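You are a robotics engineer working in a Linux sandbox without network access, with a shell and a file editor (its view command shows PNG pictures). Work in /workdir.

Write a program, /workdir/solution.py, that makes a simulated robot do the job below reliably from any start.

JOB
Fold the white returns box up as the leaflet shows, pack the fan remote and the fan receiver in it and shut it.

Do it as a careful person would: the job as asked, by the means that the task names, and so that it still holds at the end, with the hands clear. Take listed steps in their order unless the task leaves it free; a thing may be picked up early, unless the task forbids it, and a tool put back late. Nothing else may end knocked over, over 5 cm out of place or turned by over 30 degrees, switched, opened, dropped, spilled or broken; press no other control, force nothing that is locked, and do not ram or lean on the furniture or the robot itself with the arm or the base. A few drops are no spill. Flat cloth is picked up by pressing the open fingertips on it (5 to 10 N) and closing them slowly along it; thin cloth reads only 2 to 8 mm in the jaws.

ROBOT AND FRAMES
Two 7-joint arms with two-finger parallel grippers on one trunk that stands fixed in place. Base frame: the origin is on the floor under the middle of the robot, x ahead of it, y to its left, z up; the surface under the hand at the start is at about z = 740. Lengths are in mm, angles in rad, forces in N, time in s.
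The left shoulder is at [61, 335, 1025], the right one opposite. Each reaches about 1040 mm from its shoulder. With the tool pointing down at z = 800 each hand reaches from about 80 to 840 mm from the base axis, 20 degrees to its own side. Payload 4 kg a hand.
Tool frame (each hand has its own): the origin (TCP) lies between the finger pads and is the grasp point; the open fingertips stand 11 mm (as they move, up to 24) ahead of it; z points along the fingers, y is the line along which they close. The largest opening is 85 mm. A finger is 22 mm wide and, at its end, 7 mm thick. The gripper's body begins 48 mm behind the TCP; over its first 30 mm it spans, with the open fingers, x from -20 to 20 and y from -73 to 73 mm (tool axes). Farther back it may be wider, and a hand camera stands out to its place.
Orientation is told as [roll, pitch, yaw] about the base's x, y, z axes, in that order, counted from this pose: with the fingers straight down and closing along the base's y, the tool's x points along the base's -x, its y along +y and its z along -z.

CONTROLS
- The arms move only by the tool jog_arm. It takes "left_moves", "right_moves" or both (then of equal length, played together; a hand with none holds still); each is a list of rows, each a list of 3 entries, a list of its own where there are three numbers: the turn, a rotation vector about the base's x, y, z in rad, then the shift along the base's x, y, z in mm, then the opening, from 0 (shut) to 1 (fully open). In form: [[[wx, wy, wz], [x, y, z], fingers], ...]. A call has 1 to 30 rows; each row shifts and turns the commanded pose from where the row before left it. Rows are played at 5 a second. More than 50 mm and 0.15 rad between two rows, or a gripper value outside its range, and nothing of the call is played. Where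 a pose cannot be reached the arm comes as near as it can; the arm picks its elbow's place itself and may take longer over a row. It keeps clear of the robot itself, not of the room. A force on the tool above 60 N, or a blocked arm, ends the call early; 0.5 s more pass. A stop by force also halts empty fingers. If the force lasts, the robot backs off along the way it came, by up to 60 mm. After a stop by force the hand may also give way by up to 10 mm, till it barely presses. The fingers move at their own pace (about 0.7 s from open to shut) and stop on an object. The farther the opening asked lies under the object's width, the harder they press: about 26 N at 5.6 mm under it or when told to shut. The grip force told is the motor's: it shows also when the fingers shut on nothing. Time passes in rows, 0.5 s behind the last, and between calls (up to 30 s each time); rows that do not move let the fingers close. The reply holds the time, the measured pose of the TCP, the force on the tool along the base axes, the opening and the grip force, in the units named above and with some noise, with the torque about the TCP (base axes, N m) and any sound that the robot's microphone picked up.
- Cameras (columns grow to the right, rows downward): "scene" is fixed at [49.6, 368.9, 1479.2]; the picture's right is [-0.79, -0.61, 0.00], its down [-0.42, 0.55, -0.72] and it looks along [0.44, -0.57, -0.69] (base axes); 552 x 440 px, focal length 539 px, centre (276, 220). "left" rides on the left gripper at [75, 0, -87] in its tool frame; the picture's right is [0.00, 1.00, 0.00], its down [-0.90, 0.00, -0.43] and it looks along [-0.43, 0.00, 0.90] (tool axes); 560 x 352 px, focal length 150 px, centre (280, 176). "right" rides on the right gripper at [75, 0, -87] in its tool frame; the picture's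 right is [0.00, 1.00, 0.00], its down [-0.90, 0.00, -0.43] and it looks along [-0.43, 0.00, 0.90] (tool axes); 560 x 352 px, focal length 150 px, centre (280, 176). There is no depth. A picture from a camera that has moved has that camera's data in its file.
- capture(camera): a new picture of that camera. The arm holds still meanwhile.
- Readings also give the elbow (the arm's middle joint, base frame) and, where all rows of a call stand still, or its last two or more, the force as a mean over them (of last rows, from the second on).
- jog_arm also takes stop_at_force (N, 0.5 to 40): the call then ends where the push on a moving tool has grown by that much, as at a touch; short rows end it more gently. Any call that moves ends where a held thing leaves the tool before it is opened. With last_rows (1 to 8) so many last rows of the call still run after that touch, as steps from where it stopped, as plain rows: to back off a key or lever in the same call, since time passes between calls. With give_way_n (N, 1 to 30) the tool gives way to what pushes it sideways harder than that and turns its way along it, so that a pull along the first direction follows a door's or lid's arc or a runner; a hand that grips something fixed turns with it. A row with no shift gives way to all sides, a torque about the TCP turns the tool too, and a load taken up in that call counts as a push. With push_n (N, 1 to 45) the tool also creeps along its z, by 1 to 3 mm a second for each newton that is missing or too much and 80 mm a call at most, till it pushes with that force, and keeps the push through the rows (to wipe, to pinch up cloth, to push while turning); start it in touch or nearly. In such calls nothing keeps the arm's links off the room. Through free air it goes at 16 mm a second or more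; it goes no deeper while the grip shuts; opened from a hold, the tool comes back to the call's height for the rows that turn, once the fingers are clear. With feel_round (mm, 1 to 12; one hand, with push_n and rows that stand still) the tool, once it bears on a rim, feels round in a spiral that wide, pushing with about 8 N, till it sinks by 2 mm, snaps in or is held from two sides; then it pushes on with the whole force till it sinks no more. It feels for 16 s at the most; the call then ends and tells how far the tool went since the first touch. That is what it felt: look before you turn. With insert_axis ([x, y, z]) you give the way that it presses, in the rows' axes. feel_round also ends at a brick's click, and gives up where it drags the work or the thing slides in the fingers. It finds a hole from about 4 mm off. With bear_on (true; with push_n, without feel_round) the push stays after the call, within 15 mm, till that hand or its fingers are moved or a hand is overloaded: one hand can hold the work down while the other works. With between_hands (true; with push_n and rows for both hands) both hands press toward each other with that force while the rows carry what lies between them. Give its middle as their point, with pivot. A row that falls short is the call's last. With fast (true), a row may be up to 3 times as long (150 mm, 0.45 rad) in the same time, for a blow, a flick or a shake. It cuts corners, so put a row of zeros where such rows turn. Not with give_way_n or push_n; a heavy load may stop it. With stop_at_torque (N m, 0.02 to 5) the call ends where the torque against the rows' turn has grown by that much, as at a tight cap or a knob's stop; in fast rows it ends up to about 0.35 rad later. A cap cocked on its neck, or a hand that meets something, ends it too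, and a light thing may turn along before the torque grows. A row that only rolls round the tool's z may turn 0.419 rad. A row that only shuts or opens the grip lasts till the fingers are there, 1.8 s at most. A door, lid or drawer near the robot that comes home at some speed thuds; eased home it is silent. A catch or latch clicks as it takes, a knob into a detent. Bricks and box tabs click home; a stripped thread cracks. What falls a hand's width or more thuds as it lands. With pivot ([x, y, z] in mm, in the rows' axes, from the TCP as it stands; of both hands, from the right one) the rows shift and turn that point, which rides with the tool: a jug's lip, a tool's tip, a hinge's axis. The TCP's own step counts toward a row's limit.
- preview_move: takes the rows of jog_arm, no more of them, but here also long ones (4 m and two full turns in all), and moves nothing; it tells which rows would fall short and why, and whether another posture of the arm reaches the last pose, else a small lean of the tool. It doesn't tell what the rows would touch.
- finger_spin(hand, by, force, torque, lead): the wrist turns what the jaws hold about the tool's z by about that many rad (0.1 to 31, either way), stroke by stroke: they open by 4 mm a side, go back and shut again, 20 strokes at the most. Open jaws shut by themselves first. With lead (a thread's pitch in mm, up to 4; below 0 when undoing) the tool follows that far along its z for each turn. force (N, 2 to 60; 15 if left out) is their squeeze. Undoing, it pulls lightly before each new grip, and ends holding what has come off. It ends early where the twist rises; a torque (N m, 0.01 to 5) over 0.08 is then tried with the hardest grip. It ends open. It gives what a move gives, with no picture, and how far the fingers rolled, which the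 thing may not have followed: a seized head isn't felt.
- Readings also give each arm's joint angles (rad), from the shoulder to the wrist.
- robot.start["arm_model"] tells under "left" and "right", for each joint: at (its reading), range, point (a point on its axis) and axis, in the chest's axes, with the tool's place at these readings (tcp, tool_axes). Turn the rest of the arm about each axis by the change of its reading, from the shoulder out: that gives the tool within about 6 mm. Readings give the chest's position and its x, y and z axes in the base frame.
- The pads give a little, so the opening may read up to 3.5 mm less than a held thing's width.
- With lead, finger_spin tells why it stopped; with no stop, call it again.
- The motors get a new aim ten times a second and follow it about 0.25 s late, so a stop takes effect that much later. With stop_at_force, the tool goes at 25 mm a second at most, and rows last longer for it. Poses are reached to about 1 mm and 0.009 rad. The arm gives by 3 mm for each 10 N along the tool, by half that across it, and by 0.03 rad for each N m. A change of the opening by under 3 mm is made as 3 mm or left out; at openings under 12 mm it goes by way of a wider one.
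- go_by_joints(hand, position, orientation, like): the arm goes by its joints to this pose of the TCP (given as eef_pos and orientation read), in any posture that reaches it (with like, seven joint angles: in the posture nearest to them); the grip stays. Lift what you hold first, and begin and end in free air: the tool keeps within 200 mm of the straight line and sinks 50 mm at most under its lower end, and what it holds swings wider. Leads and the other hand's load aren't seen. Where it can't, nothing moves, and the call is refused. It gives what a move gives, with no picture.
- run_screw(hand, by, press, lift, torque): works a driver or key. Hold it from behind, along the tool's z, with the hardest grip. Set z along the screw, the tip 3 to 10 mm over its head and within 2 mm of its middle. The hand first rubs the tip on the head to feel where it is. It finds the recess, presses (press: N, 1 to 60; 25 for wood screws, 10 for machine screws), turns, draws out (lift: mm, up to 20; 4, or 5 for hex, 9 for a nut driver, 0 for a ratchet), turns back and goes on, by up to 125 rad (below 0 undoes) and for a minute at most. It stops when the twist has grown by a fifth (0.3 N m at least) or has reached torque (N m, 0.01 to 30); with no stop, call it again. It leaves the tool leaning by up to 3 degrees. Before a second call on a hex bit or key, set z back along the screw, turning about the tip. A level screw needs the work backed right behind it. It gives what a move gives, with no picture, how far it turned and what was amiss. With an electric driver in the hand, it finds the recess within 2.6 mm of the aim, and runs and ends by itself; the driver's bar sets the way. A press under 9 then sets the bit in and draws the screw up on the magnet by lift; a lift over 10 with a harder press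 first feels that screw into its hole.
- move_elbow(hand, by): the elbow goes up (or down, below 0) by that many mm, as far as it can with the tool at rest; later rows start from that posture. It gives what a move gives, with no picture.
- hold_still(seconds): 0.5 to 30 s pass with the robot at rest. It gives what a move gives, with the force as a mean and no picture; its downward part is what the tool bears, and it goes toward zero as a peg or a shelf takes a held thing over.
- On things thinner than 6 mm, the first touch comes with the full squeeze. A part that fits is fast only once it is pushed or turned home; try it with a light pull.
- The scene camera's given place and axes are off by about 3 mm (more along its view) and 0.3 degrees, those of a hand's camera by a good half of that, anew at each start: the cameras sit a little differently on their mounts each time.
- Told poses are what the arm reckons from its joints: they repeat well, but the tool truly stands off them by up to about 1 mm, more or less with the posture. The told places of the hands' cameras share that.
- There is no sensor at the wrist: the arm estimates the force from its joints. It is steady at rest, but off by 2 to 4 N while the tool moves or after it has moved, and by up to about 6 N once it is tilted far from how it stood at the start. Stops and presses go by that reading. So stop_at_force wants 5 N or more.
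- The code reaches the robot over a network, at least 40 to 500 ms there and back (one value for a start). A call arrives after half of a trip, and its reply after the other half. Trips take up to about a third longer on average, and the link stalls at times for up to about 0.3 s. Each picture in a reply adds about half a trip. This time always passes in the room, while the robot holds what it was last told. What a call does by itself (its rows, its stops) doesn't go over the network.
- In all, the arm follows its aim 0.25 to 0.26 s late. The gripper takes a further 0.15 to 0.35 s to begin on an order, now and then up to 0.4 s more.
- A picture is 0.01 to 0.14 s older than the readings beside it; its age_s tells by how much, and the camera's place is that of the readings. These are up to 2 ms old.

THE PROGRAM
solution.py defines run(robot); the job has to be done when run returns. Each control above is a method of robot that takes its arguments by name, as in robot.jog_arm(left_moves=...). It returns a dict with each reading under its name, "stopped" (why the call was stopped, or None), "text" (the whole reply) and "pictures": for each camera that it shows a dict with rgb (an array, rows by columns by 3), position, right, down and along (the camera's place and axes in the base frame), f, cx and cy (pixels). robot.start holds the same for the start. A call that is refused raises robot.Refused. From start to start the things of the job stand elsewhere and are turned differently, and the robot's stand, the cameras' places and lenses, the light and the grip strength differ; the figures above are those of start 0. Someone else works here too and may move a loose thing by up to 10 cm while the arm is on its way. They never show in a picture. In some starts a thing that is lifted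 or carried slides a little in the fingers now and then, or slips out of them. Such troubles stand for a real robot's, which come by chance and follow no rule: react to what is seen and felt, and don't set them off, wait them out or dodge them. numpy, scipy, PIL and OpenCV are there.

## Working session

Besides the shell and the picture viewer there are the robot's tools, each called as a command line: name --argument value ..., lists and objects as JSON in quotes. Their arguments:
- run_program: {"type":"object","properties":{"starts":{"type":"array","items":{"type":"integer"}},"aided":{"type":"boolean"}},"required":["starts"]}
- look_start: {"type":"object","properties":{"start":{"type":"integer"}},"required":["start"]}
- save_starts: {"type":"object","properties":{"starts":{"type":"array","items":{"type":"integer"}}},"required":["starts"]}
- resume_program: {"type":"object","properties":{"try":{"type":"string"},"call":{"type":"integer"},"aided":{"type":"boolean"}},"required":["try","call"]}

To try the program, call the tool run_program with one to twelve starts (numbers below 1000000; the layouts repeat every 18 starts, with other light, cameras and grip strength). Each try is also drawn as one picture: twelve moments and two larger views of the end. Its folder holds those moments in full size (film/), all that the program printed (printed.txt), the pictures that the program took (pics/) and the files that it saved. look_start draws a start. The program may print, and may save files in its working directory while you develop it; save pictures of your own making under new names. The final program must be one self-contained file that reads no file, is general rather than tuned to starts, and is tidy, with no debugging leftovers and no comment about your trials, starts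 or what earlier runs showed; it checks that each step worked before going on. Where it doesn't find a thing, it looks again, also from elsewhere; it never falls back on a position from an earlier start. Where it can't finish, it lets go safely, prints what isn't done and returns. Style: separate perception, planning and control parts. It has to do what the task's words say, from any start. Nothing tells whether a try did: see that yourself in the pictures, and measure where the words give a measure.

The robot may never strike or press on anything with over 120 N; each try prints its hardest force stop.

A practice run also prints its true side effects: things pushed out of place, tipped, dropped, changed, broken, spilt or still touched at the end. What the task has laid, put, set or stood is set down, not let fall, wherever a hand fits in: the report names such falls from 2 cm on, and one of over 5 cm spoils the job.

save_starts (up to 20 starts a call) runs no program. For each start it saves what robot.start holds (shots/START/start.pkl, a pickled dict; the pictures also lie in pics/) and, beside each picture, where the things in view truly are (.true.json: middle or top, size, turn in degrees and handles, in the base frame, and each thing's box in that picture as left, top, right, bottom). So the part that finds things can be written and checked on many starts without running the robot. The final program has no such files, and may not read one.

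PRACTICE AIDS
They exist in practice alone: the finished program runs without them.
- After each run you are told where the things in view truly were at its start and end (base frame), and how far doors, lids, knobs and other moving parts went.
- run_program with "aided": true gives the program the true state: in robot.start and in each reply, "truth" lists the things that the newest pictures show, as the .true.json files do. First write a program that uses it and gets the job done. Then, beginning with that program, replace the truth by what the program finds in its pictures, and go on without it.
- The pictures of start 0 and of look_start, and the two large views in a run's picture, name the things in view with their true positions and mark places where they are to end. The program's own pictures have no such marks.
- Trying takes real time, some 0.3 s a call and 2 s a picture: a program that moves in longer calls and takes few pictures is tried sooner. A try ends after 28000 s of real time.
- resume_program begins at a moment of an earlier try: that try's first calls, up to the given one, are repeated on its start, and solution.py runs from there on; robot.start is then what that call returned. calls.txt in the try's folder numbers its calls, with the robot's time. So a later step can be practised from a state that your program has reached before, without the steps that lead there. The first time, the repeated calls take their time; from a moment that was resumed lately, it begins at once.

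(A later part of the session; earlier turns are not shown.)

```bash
        return View(self.arms.robot.capture(camera=hand), hand, self.arms)

    def look(self, hand, v, expected=None):
        """Looks down on the box from over v, and measures its place and the creases in expected."""
        pose = self.box.frame.pose((35, v, 170), leaning(OWN_SIDE[hand], 8), AHEAD, FULL_OPENING)
        self.arms.go({hand: within_reach(hand, pose)})
        self.box = fit_box([self.view(hand)], self.box.folded(expected or {}), list(expected or ()))

    def look_for(self, item, floor=0.0):
        place = self.places[item]
        pose = ROOM.pose((place.x - 45, place.y, 125), UP, (1, 0, 0), FULL_OPENING)
        self.arms.go({"left": within_reach("left", pose)}, height=110)
        self.places[item] = find_item([self.view("left")], item, floor)

    def pin(self, hand, v, lean, look_from):
        """Has one hand hold the card down at v; the other hand then looks where the card lies."""
        if self.pinned == (hand, v):
            return
        if self.pinned:
            self.arms.lift([self.pinned[0]], 100)
        self.pinned = None
        self.box = replace(self.box, lid_down=False)
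        self.look(OTHER[hand], look_from)
        pin_card(self.arms, hand, self.box.frame, v, lean)
        self.pinned = hand, v
        self.box = replace(self.box, lid_down=v > HALF_DEPTH)
        self.look(OTHER[hand], look_from)

    # ---------------------------------------------------------------- getting ready

    def survey(self, attempt):
        poses = {"left": ROOM.pose((400, 190, 250), leaning((-1, 0, 0), 12), (1, 0, 0), FULL_OPENING),
                 "right": ROOM.pose((420, -250, 250), leaning((-1, 0, 0), 12), (1, 0, 0), FULL_OPENING)}
        self.arms.turn_cameras_ahead(poses)
        views = [self.view(hand) for hand in HANDS]
        self.box = find_blank(views)
        self.places = {item: find_item(views, item) for item in ITEMS}
        self.work = work_frame(leaflet_foot(views, self.box, self.places))
        return True

    def lay_ready(self, attempt):
        for item in sorted(ITEMS, key=lambda item: -self.places[item].y):
            if is_in_the_way(item, self.places[item], slide_path(self.box.frame, self.work)):
                self.put_aside(item)
        self.look("right", 100)
        slide_blank(self.arms, slide_path(self.box.frame, self.work))
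        self.box = replace(self.box, frame=self.work)
        self.arms.go({"left": fingertip(self.work, "left", (0, -150, 110), 15)})
        self.look("right", 110)
        return is_near(self.box.frame, self.work, 10, 3)

    def put_aside(self, item):
        self.look_for(item)
        others = {other: place for other, place in self.places.items() if other != item}
        goal = parking_place(item, self.places[item], others, self.work)
        grip, place = grip_poses(item, self.places[item], goal, 0, (0, 0))
        pick_up(self.arms, item, grip, 24)
        set_down(self.arms, item, place, 32)
        self.places[item] = goal
        self.look_for(item)

    # ---------------------------------------------------------------- folding

    def side(self, attempt, flank):
        name = f"{flank} side"
        self.pin("left", -45, 25, 110)
        fold_side(self.arms, self.box.frame, FLANKS[flank], 8 + 4 * attempt, flat=self.box.angles[name] < 15)
        self.look("right", 110, {name: 83})
        return self.box.angles[name] > 72

    def ear(self, attempt, flank, end):
        name, sv = f"{flank} {end} ear", ENDS[end]
        hand = "right" if end == "back" else "left"
        self.pin(OTHER[hand], -45 * sv, 25, 110 * sv)
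        fold_ear(self.arms, hand, self.box.frame, FLANKS[flank], sv, 3 * attempt)
        self.look(hand, 110 * sv, {name: 89, f"{flank} side": 68})
        return self.box.angles[name] > 78

    def upright(self, attempt, flank):
        name = f"{flank} side"
        self.pin("right", 45, 25, -110)
        straighten_side(self.arms, self.box.frame, FLANKS[flank], 4 + 3 * attempt, 2 * attempt)
        self.look("left", -110, {name: 83})
        return self.box.angles[name] > 78

    def front_wall(self, attempt):
        self.pin("right", 45, 25, -110)
        raise_front_wall(self.arms, self.box.frame)
        self.look("left", -110, {"front wall": 42, "inner wall": 50})
        return self.box.angles["front wall"] > 25

    def inner_wall(self, attempt):
        self.pin("right", 45, 25, -110)
        roll_inner_wall(self.arms, self.box.frame)
        lock_front_wall(self.arms, self.box.frame)
        self.look("left", -110, dict.fromkeys(["front wall", "wall top", "inner wall", *SIDES], 89))
        return self.box.angles["front wall"] > 84 and self.arms.clicks > 0

    def back_wall(self, attempt):
        self.pin("left", 10, 15, 200)
        raise_back_wall(self.arms, self.box.frame)
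        self.look("right", 260, {"back wall": 23, "flap": 18})
        return self.box.angles["back wall"] > 12

    def wing(self, attempt, flank):
        name = f"{flank} wing"
        self.pin("left", 155, 28, 270)
        fold_wing(self.arms, self.box.frame, FLANKS[flank], 1 + 4 * attempt, flat=self.box.angles[name] < 15)
        self.look("right", 270, {name: 90})
        return self.box.angles[name] > 85

    def flap(self, attempt):
        self.pin("left", 155, 28, 270)
        fold_flap(self.arms, self.box.frame, 112 + 10 * attempt)
        self.look("right", 270, {"flap": 54})
        return self.box.angles["flap"] > 42

    # ---------------------------------------------------------------- packing and shutting

    def pack(self, attempt, item):
        if self.pinned:
            self.arms.go({"right": fingertip(self.box.frame, "right", (0, 340, 150), 15)})
            self.arms.lift(["left"], 130)
            self.pinned = None
            self.box = replace(self.box, lid_down=False)
            self.look("left", 0, {"back wall": 23})
        self.look_for(item)
        goal = packed_place(item, self.box.frame)
        grip, place = grip_poses(item, self.places[item], goal, item.packed_at[0] - item.held_at, (0, 2 * HALF_CARD))
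        pick_up(self.arms, item, grip, 24)
        set_down(self.arms, item, place, 76)
        self.places[item] = goal
        self.look("left", 0)
        self.places[item] = find_item([self.view("left")], item, 2 * HALF_CARD)
        return lies_inside(item, self.places[item], self.box.frame)

    def shut(self, attempt):
        closing = Closing(self.arms, self.box.frame)
        closing.bring_over()
        closing.tuck_flap()
        self.look("left", -140, {"back wall": 87, "lid": 79, "flap": 93})
        closing.press_shut(8)
        closing.let_go()
        self.arms.wait(3)
        self.look("left", -140, {"back wall": 88, "lid": 91, "flap": 88})
        return self.box.angles["back wall"] > 82 and self.box.angles["back wall"] + self.box.angles["lid"] > 175


def run(robot):
    job = Job(robot)
    steps = job.steps()
    for index, (name, *step) in enumerate(steps):
        try:
            job.carry_out(*step)
        except GaveUp as failure:
            job.let_go()
            print(f"Could not {name}: {failure}.")
            print("Not done: " + "; ".join(name for name, *_ in steps[index:]) + ".")
            return
    print("The box is folded, packed and shut.")
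EOF
cat > ../dev/aid.py <<'EOF'


# ---- development overlay: truth in place of vision, logging, picture dump
import pickle, time
NAMES={'left side':'far side','right side':'near side','left back ear':'far back ear','right back ear':'near back ear','left front ear':'far front ear','right front ear':'near front ear','left lid wing':'far wing','right lid wing':'near wing','lid flap':'flap'}
TR={}; DUMP=[]; OLD={}; CALL=[0]; STEP=['']
def take_truth(rep):
    for x in rep.get('truth') or []:
        n=x['name'].replace('white returns box','').strip() or 'box'; x['t']=CALL[0]; TR[NAMES.get(n,n)]=x
def true_angles(): return {k:(TR[k]['now'] if k in TR and 'now' in TR[k] else 0.) for k in PANELS}
def true_box(lid_down=False):
    ang=true_angles(); t=TR.get('box'); b=Box(Frame(0,0,0),ang,lid_down); sh=b.panels(); P=[];Q=[]
    last=max(x['t'] for x in TR.values())
    for k,x in TR.items():
        if x['t']==last and k in PANELS and k in('front wall','back wall','lid','flap','far side','near side','inner wall') or (k=='box' and x['t']==last):
            c=sh['base' if k=='box' else k][0]; P.append(c.mean(0)[:2]); Q.append(x['centre'][:2])
    P=np.array(P);Q=np.array(Q,float); p=P-P.mean(0); q=Q-Q.mean(0)
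    yaw=np.degrees(np.arctan2((p[:,0]*q[:,1]-p[:,1]*q[:,0]).sum(),(p*q).sum()))%360 if len(P)>2 else t['yaw']%360
    o=Q.mean(0)-turn(UP,yaw)[:2,:2]@P.mean(0)
    return Box(Frame(o[0],o[1],yaw),ang,lid_down)
def true_item(item): t=TR[item.name]; return Frame(t['centre'][0],t['centre'][1],t['yaw']+90)
def short(k): return ''.join(w[0] for w in k.split()).upper() if k not in('lid','flap','front wall') else {'front wall':'FRONT'}.get(k,k.upper())
def f3(v): return '('+' '.join(f'{x:.0f}' for x in v)+')'
class Spy:
    def __init__(s,r): s.r=r; s.start=r.start; s.Refused=r.Refused; take_truth(r.start)
    def __getattr__(s,n):
        def call(**k):
            rep=getattr(s.r,n)(**k); CALL[0]+=1; take_truth(rep); return rep
        return call
def changes():
    return ' '.join(f'{short(k)}={a:.0f}' for k,a in true_angles().items() if abs(a-OLD.get(k,0))>0.8 and not OLD.update({k:a}))
_move=Arms.move
def move(s,paths,**k):
    import sys
    try: _move(s,paths,**k)
    except StepFailed as e: print('   FAIL',e); raise
    finally:
        f=sys._getframe(1)
        out=f"   #{CALL[0]} t{s.reading['time']:.0f} {f.f_code.co_name}"
        for h in HANDS:
            m=s.measured(h); e=m.position-s.aim[h].position
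            if np.abs(e).max()>2.5 or np.abs(s.force(h)).max()>6: out+=f" {h[0]}:e{f3(e)} F{f3(s.force(h))}"
        print(out,changes(),*[l for l in s.reading['text'].split('\n') if l.startswith('heard')])
Arms.move=move
_carry=Job.carry_out
def carry_out(s,step,*a):
    def wrapped(attempt,*a):
        STEP[0]=step.__name__+' '+' '.join(getattr(x,'name',x) for x in a)
        print(f"STEP {STEP[0]} try{attempt} #{CALL[0]} t{s.arms.reading['time']:.0f}")
        try: pickle.dump((s.box and (tuple(vars(s.box.frame).values()),s.box.angles,s.box.lid_down),s.work and tuple(vars(s.work).values()),{i.name:tuple(vars(p).values()) for i,p in s.places.items()},s.pinned,{h:tuple(vars(p).values()) for h,p in s.arms.aim.items()},s.arms.clicks),open(f'state_{CALL[0]}.pkl','wb'))
        except Exception as e: print(e)
        r=step(attempt,*a); print('  ->',r); return r
    _carry(s,wrapped,*a)
Job.carry_out=carry_out
_view=Job.view
def view(s,hand):
    rep=s.arms.robot.capture(camera=hand)
    DUMP.append(dict(step=STEP[0],hand=hand,call=CALL[0],picture=rep['pictures'][hand],reading={k:v for k,v in s.arms.reading.items() if k not in('pictures','truth','text','arm_model')},truth=pickle.loads(pickle.dumps(TR)),
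        box=s.box and (tuple(vars(s.box.frame).values()),s.box.angles,s.box.lid_down)))
    return View(rep['pictures'][hand],hand,s.arms.reading) if VISION else None
Job.view=view
if not VISION:
    def fit_box(views,box,free):
        b=true_box(box.lid_down); DUMP[-1].update(guess=(tuple(vars(box.frame).values()),box.angles,box.lid_down),free=free)
        print(f'   box {b.frame.x:.1f} {b.frame.y:.1f} {b.frame.yaw:.1f}',' '.join(f'{short(k)}={b.angles[k]:.0f}' for k in free)); return b
    def find_blank(views): return true_box()
    def find_item(views,item,floor=0): p=true_item(item); print('   item',item.name,f3((p.x,p.y,p.yaw))); return p
    def leaflet_foot(views,box,places):
        t=TR.get('box leaflet')
        if not t: return 700
        a=t['yaw']; print('   leaflet',t['centre'],a); return t['centre'][0]-96*abs(sin(a))-210*abs(cos(a))
_run=run
def run(robot):
    t0=time.time()
    try: _run(Spy(robot))
    finally:
        pickle.dump(DUMP,open('dump.pkl','wb')); print('real',round(time.time()-t0),'angles',' '.join(f'{short(k)}={a:.0f}' for k,a in true_angles().items()))
EOF
cd /workdir; python3 - <<'EOF'
import sys; sys.path.insert(0,'.')
from tr import *
for i in range(18):
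    s=start(i); m=s['arm_model']
    print(i,[ (np.round(s[h+'_eef_pos']).tolist(), np.round(s[h+'_orientation'],1).tolist(), round(s[h+'_joint angles'][6],2), round(m[h]['axis'][6][2])) for h in ('left','right')])
EOF
```

```text
0 [([531.0, 117.0, 1007.0], [0.0, -0.0, -0.0], 2.48, -1), ([464.0, -284.0, 1030.0], [0.0, 0.0, -0.0], 2.47, 1)]
1 [([453.0, 83.0, 1067.0], [0.0, 0.0, -0.0], 2.48, -1), ([438.0, -321.0, 1048.0], [0.0, 0.0, -0.0], 2.4, 1)]
2 [([485.0, 543.0, 1031.0], [0.0, -0.0, 0.0], -2.44, -1), ([518.0, -461.0, 974.0], [0.0, 0.0, 0.0], -2.47, 1)]
3 [([543.0, -5.0, 1073.0], [0.0, 0.0, 0.0], 2.52, -1), ([441.0, -585.0, 1052.0], [-0.0, 0.0, 0.0], -2.4, 1)]
4 [([448.0, 106.0, 1072.0], [0.0, 0.0, 0.0], 2.48, -1), ([495.0, -420.0, 1081.0], [0.0, 0.0, 0.0], -2.52, 1)]
5 [([517.0, 164.0, 1006.0], [0.0, 0.0, -0.0], 2.5, -1), ([516.0, -171.0, 986.0], [0.0, 0.0, 0.0], 2.46, 1)]
6 [([445.0, 119.0, 1045.0], [0.0, -0.0, 0.0], 2.46, -1), ([484.0, -247.0, 1070.0], [0.0, 0.0, -0.0], 2.46, 1)]
7 [([532.0, 111.0, 982.0], [0.0, 0.0, 0.0], 2.44, -1), ([462.0, -285.0, 1025.0], [0.0, 0.0, 0.0], 2.35, 1)]
8 [([435.0, 148.0, 1058.0], [0.0, 0.0, 0.0], 2.5, -1), ([523.0, -345.0, 1007.0], [0.0, 0.0, -0.0], 2.62, 1)]
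9 [([542.0, 36.0, 1062.0], [0.0, 0.0, 0.0], 2.49, -1), ([495.0, -578.0, 984.0], [0.0, 0.0, -0.0], -2.4, 1)]
10 [([523.0, 144.0, 1020.0], [-0.0, -0.0, -0.0], 2.46, -1), ([490.0, -236.0, 998.0], [0.0, -0.0, -0.0], 2.47, 1)]
11 [([510.0, 479.0, 1014.0], [0.0, 0.0, 0.0], -2.58, -1), ([504.0, -559.0, 979.0], [0.0, 0.0, 0.0], -2.42, 1)]
12 [([508.0, 194.0, 1005.0], [0.0, 0.0, 0.0], 2.41, -1), ([500.0, -212.0, 974.0], [0.0, 0.0, -0.0], 2.49, 1)]
13 [([511.0, 186.0, 994.0], [0.0, 0.0, 0.0], 2.47, -1), ([555.0, -292.0, 973.0], [0.0, 0.0, 0.0], 2.54, 1)]
14 [([501.0, 211.0, 1041.0], [0.0, 0.0, 0.0], 2.48, -1), ([499.0, -336.0, 983.0], [0.0, 0.0, -0.0], 2.68, 1)]
15 [([435.0, 147.0, 1049.0], [0.0, 0.0, 0.0], 2.49, -1), ([511.0, -363.0, 996.0], [0.0, -0.0, 0.0], -2.71, 1)]
16 [([531.0, 334.0, 981.0], [0.0, -0.0, 0.0], 2.71, -1), ([451.0, -88.0, 1052.0], [0.0, 0.0, -0.0], 2.45, 1)]
17 [([487.0, 239.0, 1009.0], [0.0, 0.0, -0.0], 2.59, -1), ([526.0, -136.0, 1030.0], [0.0, 0.0, 0.0], 2.48, 1)]
```

```bash
cd /workdir; ls; wc -l src/* dev/aid.py; nproc; free -g
```

```text
dev
geo.py
geo2.py
mont.py
pics
runs
shots
solution.py
src
start0
top.py
tr.py
v
  241 src/a_base.py
  103 src/c_plan.py
  421 src/d_ctrl.py
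  215 src/e_job.py
   77 dev/aid.py
 1057 total
2
               total        used        free      shared  buff/cache   available
Mem:               3           0           3           0           0           3
Swap:              0           0           0
```

```bash
cd /workdir; cat src/a_base.py src/c_plan.py
```

```text
"""Folds up the white returns box, packs the fan remote and the fan receiver, and shuts the box.

The file has five parts: geometry, perception, planning, control, and the job that joins them.
Lengths are in mm, angles in degrees, forces in N, speeds in mm/s.
"""
from dataclasses import dataclass, field, replace

import cv2
import numpy as np
from scipy.spatial.transform import Rotation


# ======================================================================================
# Geometry: the robot, the box and the things to pack
# ======================================================================================

def vec(*values):
    return np.array(values, float)


def unit(vector):
    return np.asarray(vector, float) / np.linalg.norm(vector)


def cos(degrees):
    return np.cos(np.radians(degrees))


def sin(degrees):
    return np.sin(np.radians(degrees))


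def turn(axis, degrees):
    """The matrix of a turn about a unit axis."""
    return cv2.Rodrigues(np.radians(degrees) * np.asarray(axis, float))[0]


def wrap(degrees, period=360):
    return (degrees + period / 2) % period - period / 2


UP = vec(0, 0, 1)
BENCH = 740.0
HANDS = ("left", "right")
OTHER = {"left": "right", "right": "left"}
SHOULDER = {"left": vec(60, 335, 1025), "right": vec(60, -335, 1025)}
WRIST_BEHIND_TCP = 310.0
FULL_OPENING = 85.0
FINGER_HALF_WIDTH = 11.0
TRAVEL_SPEED = 200.0


@dataclass(frozen=True)
class Pose:
    """A pose of the TCP, with the opening of the jaws and the speed on the way there."""
    position: np.ndarray
    axes: np.ndarray
    opening: float
    speed: float = TRAVEL_SPEED

    def moved(self, shift, speed=TRAVEL_SPEED):
        return replace(self, position=self.position + shift, speed=speed)

    def opened(self, opening):
        return replace(self, opening=opening)

    @property
    def wrist(self):
        return self.position - WRIST_BEHIND_TCP * self.axes[:, 2]

    @property
    def tip(self):
        return self.position + fingertip_lead(self.opening) * self.axes[:, 2]


def fingertip_lead(opening):
    """How far the fingertips stand ahead of the TCP; they swing on links of 57.5 mm."""
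    return np.sqrt(57.5 ** 2 - (opening / 2 - 5.7) ** 2) - 33


@dataclass(frozen=True)
class Frame:
    """A place on the bench. For the box, u runs across it and v from the front wall to the lid."""
    x: float
    y: float
    yaw: float

    @property
    def axes(self):
        return turn(UP, self.yaw)

    def point(self, local):
        return vec(self.x, self.y, BENCH) + np.asarray(local, float) @ self.axes.T

    def local(self, point):
        return (np.asarray(point, float) - vec(self.x, self.y, BENCH)) @ self.axes

    def moved(self, shift):
        return Frame(self.x + shift[0], self.y + shift[1], self.yaw)

    def pose(self, place, back, camera, opening=0.0, contact=(0, 0), speed=TRAVEL_SPEED):
        """The pose that brings a point of the fingertips to a place in this frame.

        back points from the fingers to the wrist, camera to the side that carries the camera,
        and contact is the point's offset from the middle of the fingertips along tool x and y.
        """
        z = -unit(back)
        x = unit(np.asarray(camera, float) - z * (z @ camera))
        axes = self.axes @ np.column_stack([x, np.cross(z, x), z])
        return Pose(self.point(place) - axes @ vec(*contact, fingertip_lead(opening)), axes, opening, speed)


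def leaning(direction, degrees):
    """The upward direction, leant toward a level one."""
    return np.asarray(direction, float) * sin(degrees) + UP * cos(degrees)


ROOM = Frame(0, 0, 0)

# The box is worked on with its lid to the robot's right, so u points at the robot.
AHEAD = vec(-1, 0, 0)
OWN_SIDE = {"left": vec(0, -1, 0), "right": vec(0, 1, 0)}
FLANKS = {"far": -1, "near": 1}
ENDS = {"back": 1, "front": -1}

HALF_CARD = 1.5
HALF_WIDTH, HALF_DEPTH, WALL = 86.5, 76.5, 53.3
EAR_CREASE = 73.2
WALL_TOP = 6.7
INNER_WALL = 52.5
LID_HALF_WIDTH, LID_DEPTH = 82.0, 143.2
TUCK = 44.2
FRONT_TOP = -HALF_DEPTH - WALL
LID_CREASE = HALF_DEPTH + WALL
FLAP_CREASE = LID_CREASE + LID_DEPTH


@dataclass(frozen=True)
class Panel:
    """A panel of the flat blank; it folds up about the line through crease, square to outward."""
    parent: str
    crease: tuple
    outward: tuple
    outline: list


def band(start, end, half_width, end_half_width=None):
    end_half_width = end_half_width or half_width
    return [(-half_width, start), (half_width, start), (end_half_width, end), (-end_half_width, end)]


def blank_panels():
    inner = FRONT_TOP - WALL_TOP
    panels = {
        "base": Panel("", (0, 0), (0, 1), band(-HALF_DEPTH, HALF_DEPTH, HALF_WIDTH)),
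        "front wall": Panel("base", (0, -HALF_DEPTH), (0, -1), band(-HALF_DEPTH, FRONT_TOP, HALF_WIDTH)),
        "wall top": Panel("front wall", (0, FRONT_TOP), (0, -1), band(FRONT_TOP, inner, HALF_WIDTH)),
        "inner wall": Panel("wall top", (0, inner), (0, -1), band(inner, inner - INNER_WALL, 83)),
        "back wall": Panel("base", (0, HALF_DEPTH), (0, 1), band(HALF_DEPTH, LID_CREASE, HALF_WIDTH)),
        "lid": Panel("back wall", (0, LID_CREASE), (0, 1), band(LID_CREASE, FLAP_CREASE, LID_HALF_WIDTH)),
        "flap": Panel("lid", (0, FLAP_CREASE), (0, 1), band(FLAP_CREASE, FLAP_CREASE + TUCK, 76, 66)),
    }
    rim = HALF_WIDTH + WALL
    side = [(HALF_WIDTH, -EAR_CREASE), (rim, -EAR_CREASE), (rim, EAR_CREASE), (HALF_WIDTH, EAR_CREASE)]
    ear = [(88.3, EAR_CREASE), (138.5, EAR_CREASE), (138.5, 118), (130.5, 132), (88.3, 132)]
    wing = [(82, 133), (95, 140), (113, 160), (126, 181), (126, 245), (82, 264)]
    for flank, su in FLANKS.items():
        panels[f"{flank} side"] = Panel("base", (su * HALF_WIDTH, 0), (su, 0), [(su * u, v) for u, v in side])
        panels[f"{flank} wing"] = Panel("lid", (su * LID_HALF_WIDTH, 0), (su, 0), [(su * u, v) for u, v in wing])
        for end, sv in ENDS.items():
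            panels[f"{flank} {end} ear"] = Panel(f"{flank} side", (0, sv * EAR_CREASE), (0, sv),
                                                 [(su * u, sv * v) for u, v in ear])
    return panels


PANELS = blank_panels()


@dataclass(frozen=True)
class Box:
    """Where the box is and how far each crease is folded.

    While the lid is pressed on the bench (lid_down), the back wall's crease tips the tray instead.
    """
    frame: Frame
    angles: dict = field(default_factory=lambda: dict.fromkeys(PANELS, 0.0))
    lid_down: bool = False

    def folded(self, angles):
        return replace(self, angles={**self.angles, **angles})

    def panels(self):
        """Each panel's corners (in the middle of the card) and its normal, in the base frame."""
        def fold(name, degrees):
            panel = PANELS[name]
            matrix = turn(np.cross((*panel.outward, 0), UP), degrees)
            crease = vec(*panel.crease, HALF_CARD)
            return matrix, crease - matrix @ crease

        placed = {"": fold("back wall", -self.angles["back wall"] if self.lid_down else 0)}
        shapes = {}
        for name, panel in PANELS.items():
            (outer, outer_shift), (own, own_shift) = placed[panel.parent], fold(name, self.angles[name])
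            matrix, shift = placed[name] = outer @ own, outer @ own_shift + outer_shift
            corners = np.array([(u, v, HALF_CARD) for u, v in panel.outline]) @ matrix.T + shift
            shapes[name] = self.frame.point(corners), self.frame.axes @ matrix[:, 2]
        return shapes

    def corners(self):
        return np.vstack([corners for corners, _ in self.panels().values()])


@dataclass(frozen=True)
class Item:
    """A thing to pack, with its place in the box and the u at which the jaws fit in beside it."""
    name: str
    length: float
    width: float
    height: float
    packed_at: tuple
    held_at: float

    def corners(self, frame, floor=0.0):
        """The corners of the item whose length runs along the frame's first axis."""
        return frame.point([(a * self.length / 2, b * self.width / 2, floor + c * self.height)
                            for a in (-1, 1) for b in (-1, 1) for c in (0, 1)])


RECEIVER = Item("fan receiver", 95, 50, 18, packed_at=(23, 40), held_at=2)
REMOTE = Item("fan remote", 120, 45, 17, packed_at=(-10, -14), held_at=-44)
ITEMS = (RECEIVER, REMOTE)


class StepFailed(Exception):
    """A step went wrong and may be tried again."""


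class GaveUp(Exception):
    """A step went wrong too often."""


# ======================================================================================
# Planning
# ======================================================================================

WORK_X_RANGE = (400, 470)
WORK_Y = 10
LEAFLET_ROOM = 185
WRIST_REACH = (262, 715)


def work_frame(leaflet_x):
    """The place for folding: within reach of both hands, and with room for them before the leaflet."""
    return Frame(float(np.clip(leaflet_x - LEAFLET_ROOM, *WORK_X_RANGE)), WORK_Y, 180)


def is_near(frame, goal, distance, angle):
    return np.hypot(frame.x - goal.x, frame.y - goal.y) < distance and abs(wrap(frame.yaw - goal.yaw)) < angle


def slide_path(start, goal):
    """Places of the blank on its way: first it is turned and brought in line, then slid along the bench."""
    middle = (0, 55, 0)
    first, last = start.point(middle), goal.point(middle)
    corner = vec(last[0], first[1] + 0.2 * (last[1] - first[1]), BENCH)
    swing = wrap(goal.yaw - start.yaw)
    stations = [(first + t * (corner - first), start.yaw + t * swing) for t in np.linspace(0, 1, 5)]
    stations += [(corner + t * (last - corner), goal.yaw) for t in (0.5, 1)]
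    return [Frame(*(point - turn(UP, yaw) @ middle)[:2], yaw) for point, yaw in stations]


def footprint(points):
    return cv2.convexHull(np.float32(points[:, :2]))


def gap(outline, points):
    """The least distance from some points to a convex outline; below zero where one lies inside."""
    return min(-cv2.pointPolygonTest(outline, (float(x), float(y)), True) for x, y, *_ in points)


def clearance(points, others):
    return min(gap(footprint(points), others), gap(footprint(others), points))


def is_in_the_way(item, place, path):
    """Whether the blank would meet the item on its path, or the fingers would at the path's end."""
    corners = item.corners(place)
    blanks = [Box(frame).corners() for frame in path]
    swept = min(clearance(corners, np.vstack(pair)) for pair in zip(blanks, blanks[1:]))
    return swept < 12 or clearance(corners, blanks[-1]) < 32


def parking_place(item, place, others, work):
    """The nearest free place to the left of the work place."""
    spots = [Frame(work.x + dx, work.y + dy, 0) for dx in range(-40, 181, 20) for dy in (270, 300)]
    free = [spot for spot in spots
            if all(clearance(item.corners(spot), other.corners(at)) > 35 for other, at in others.items())]
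    if not free:
        raise StepFailed(f"there is no room to put the {item.name} aside")
    return min(free, key=lambda spot: np.hypot(spot.x - place.x, spot.y - place.y))


def reach_margin(hand, pose):
    distance = np.linalg.norm(pose.wrist - SHOULDER[hand])
    return min(distance - WRIST_REACH[0], WRIST_REACH[1] - distance)


def within_reach(hand, pose):
    """The pose, shifted toward the shoulder or away from it as far as the arm needs."""
    offset = pose.wrist - SHOULDER[hand]
    nearest, farthest = np.sqrt(np.maximum((np.array(WRIST_REACH) + (15, -15)) ** 2 - offset[2] ** 2, 0))
    level = np.linalg.norm(offset[:2])
    return pose.moved(vec(*offset[:2], 0) / level * (np.clip(level, nearest, farthest) - level))


def facing_ahead(place):
    """The same place of an item, with the first axis pointing away from the robot."""
    return replace(place, yaw=wrap(place.yaw, 180))


def grip_poses(item, start, goal, along, floors):
    """The poses that take the item at start and set it down at goal, along mm from its middle."""
    def grips(lean):
        return [facing_ahead(place).pose((along, 0, floor + 6 + FINGER_HALF_WIDTH * sin(abs(lean))),
                                         leaning((1, 0, 0), lean), (1, 0, 0), item.width - 8)
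                for place, floor in zip((start, goal), floors)]

    def margin(lean):
        return min(reach_margin("left", pose.moved(UP * rise)) for pose in grips(lean) for rise in (0, 60))

    leans = (0, -8, 8, -15, 15)
    return grips(next((lean for lean in leans if margin(lean) > 0), max(leans, key=margin)))


def packed_place(item, frame):
    return Frame(*frame.point((*item.packed_at, 0))[:2], frame.yaw)


def lies_inside(item, place, frame):
    """Whether the item lies on the box's floor, clear of where the wings and the flap come down."""
    u, v, _ = frame.local(item.corners(place)).T
    return np.abs(u).max() < 78 and -60 < v.min() and v.max() < 75
```

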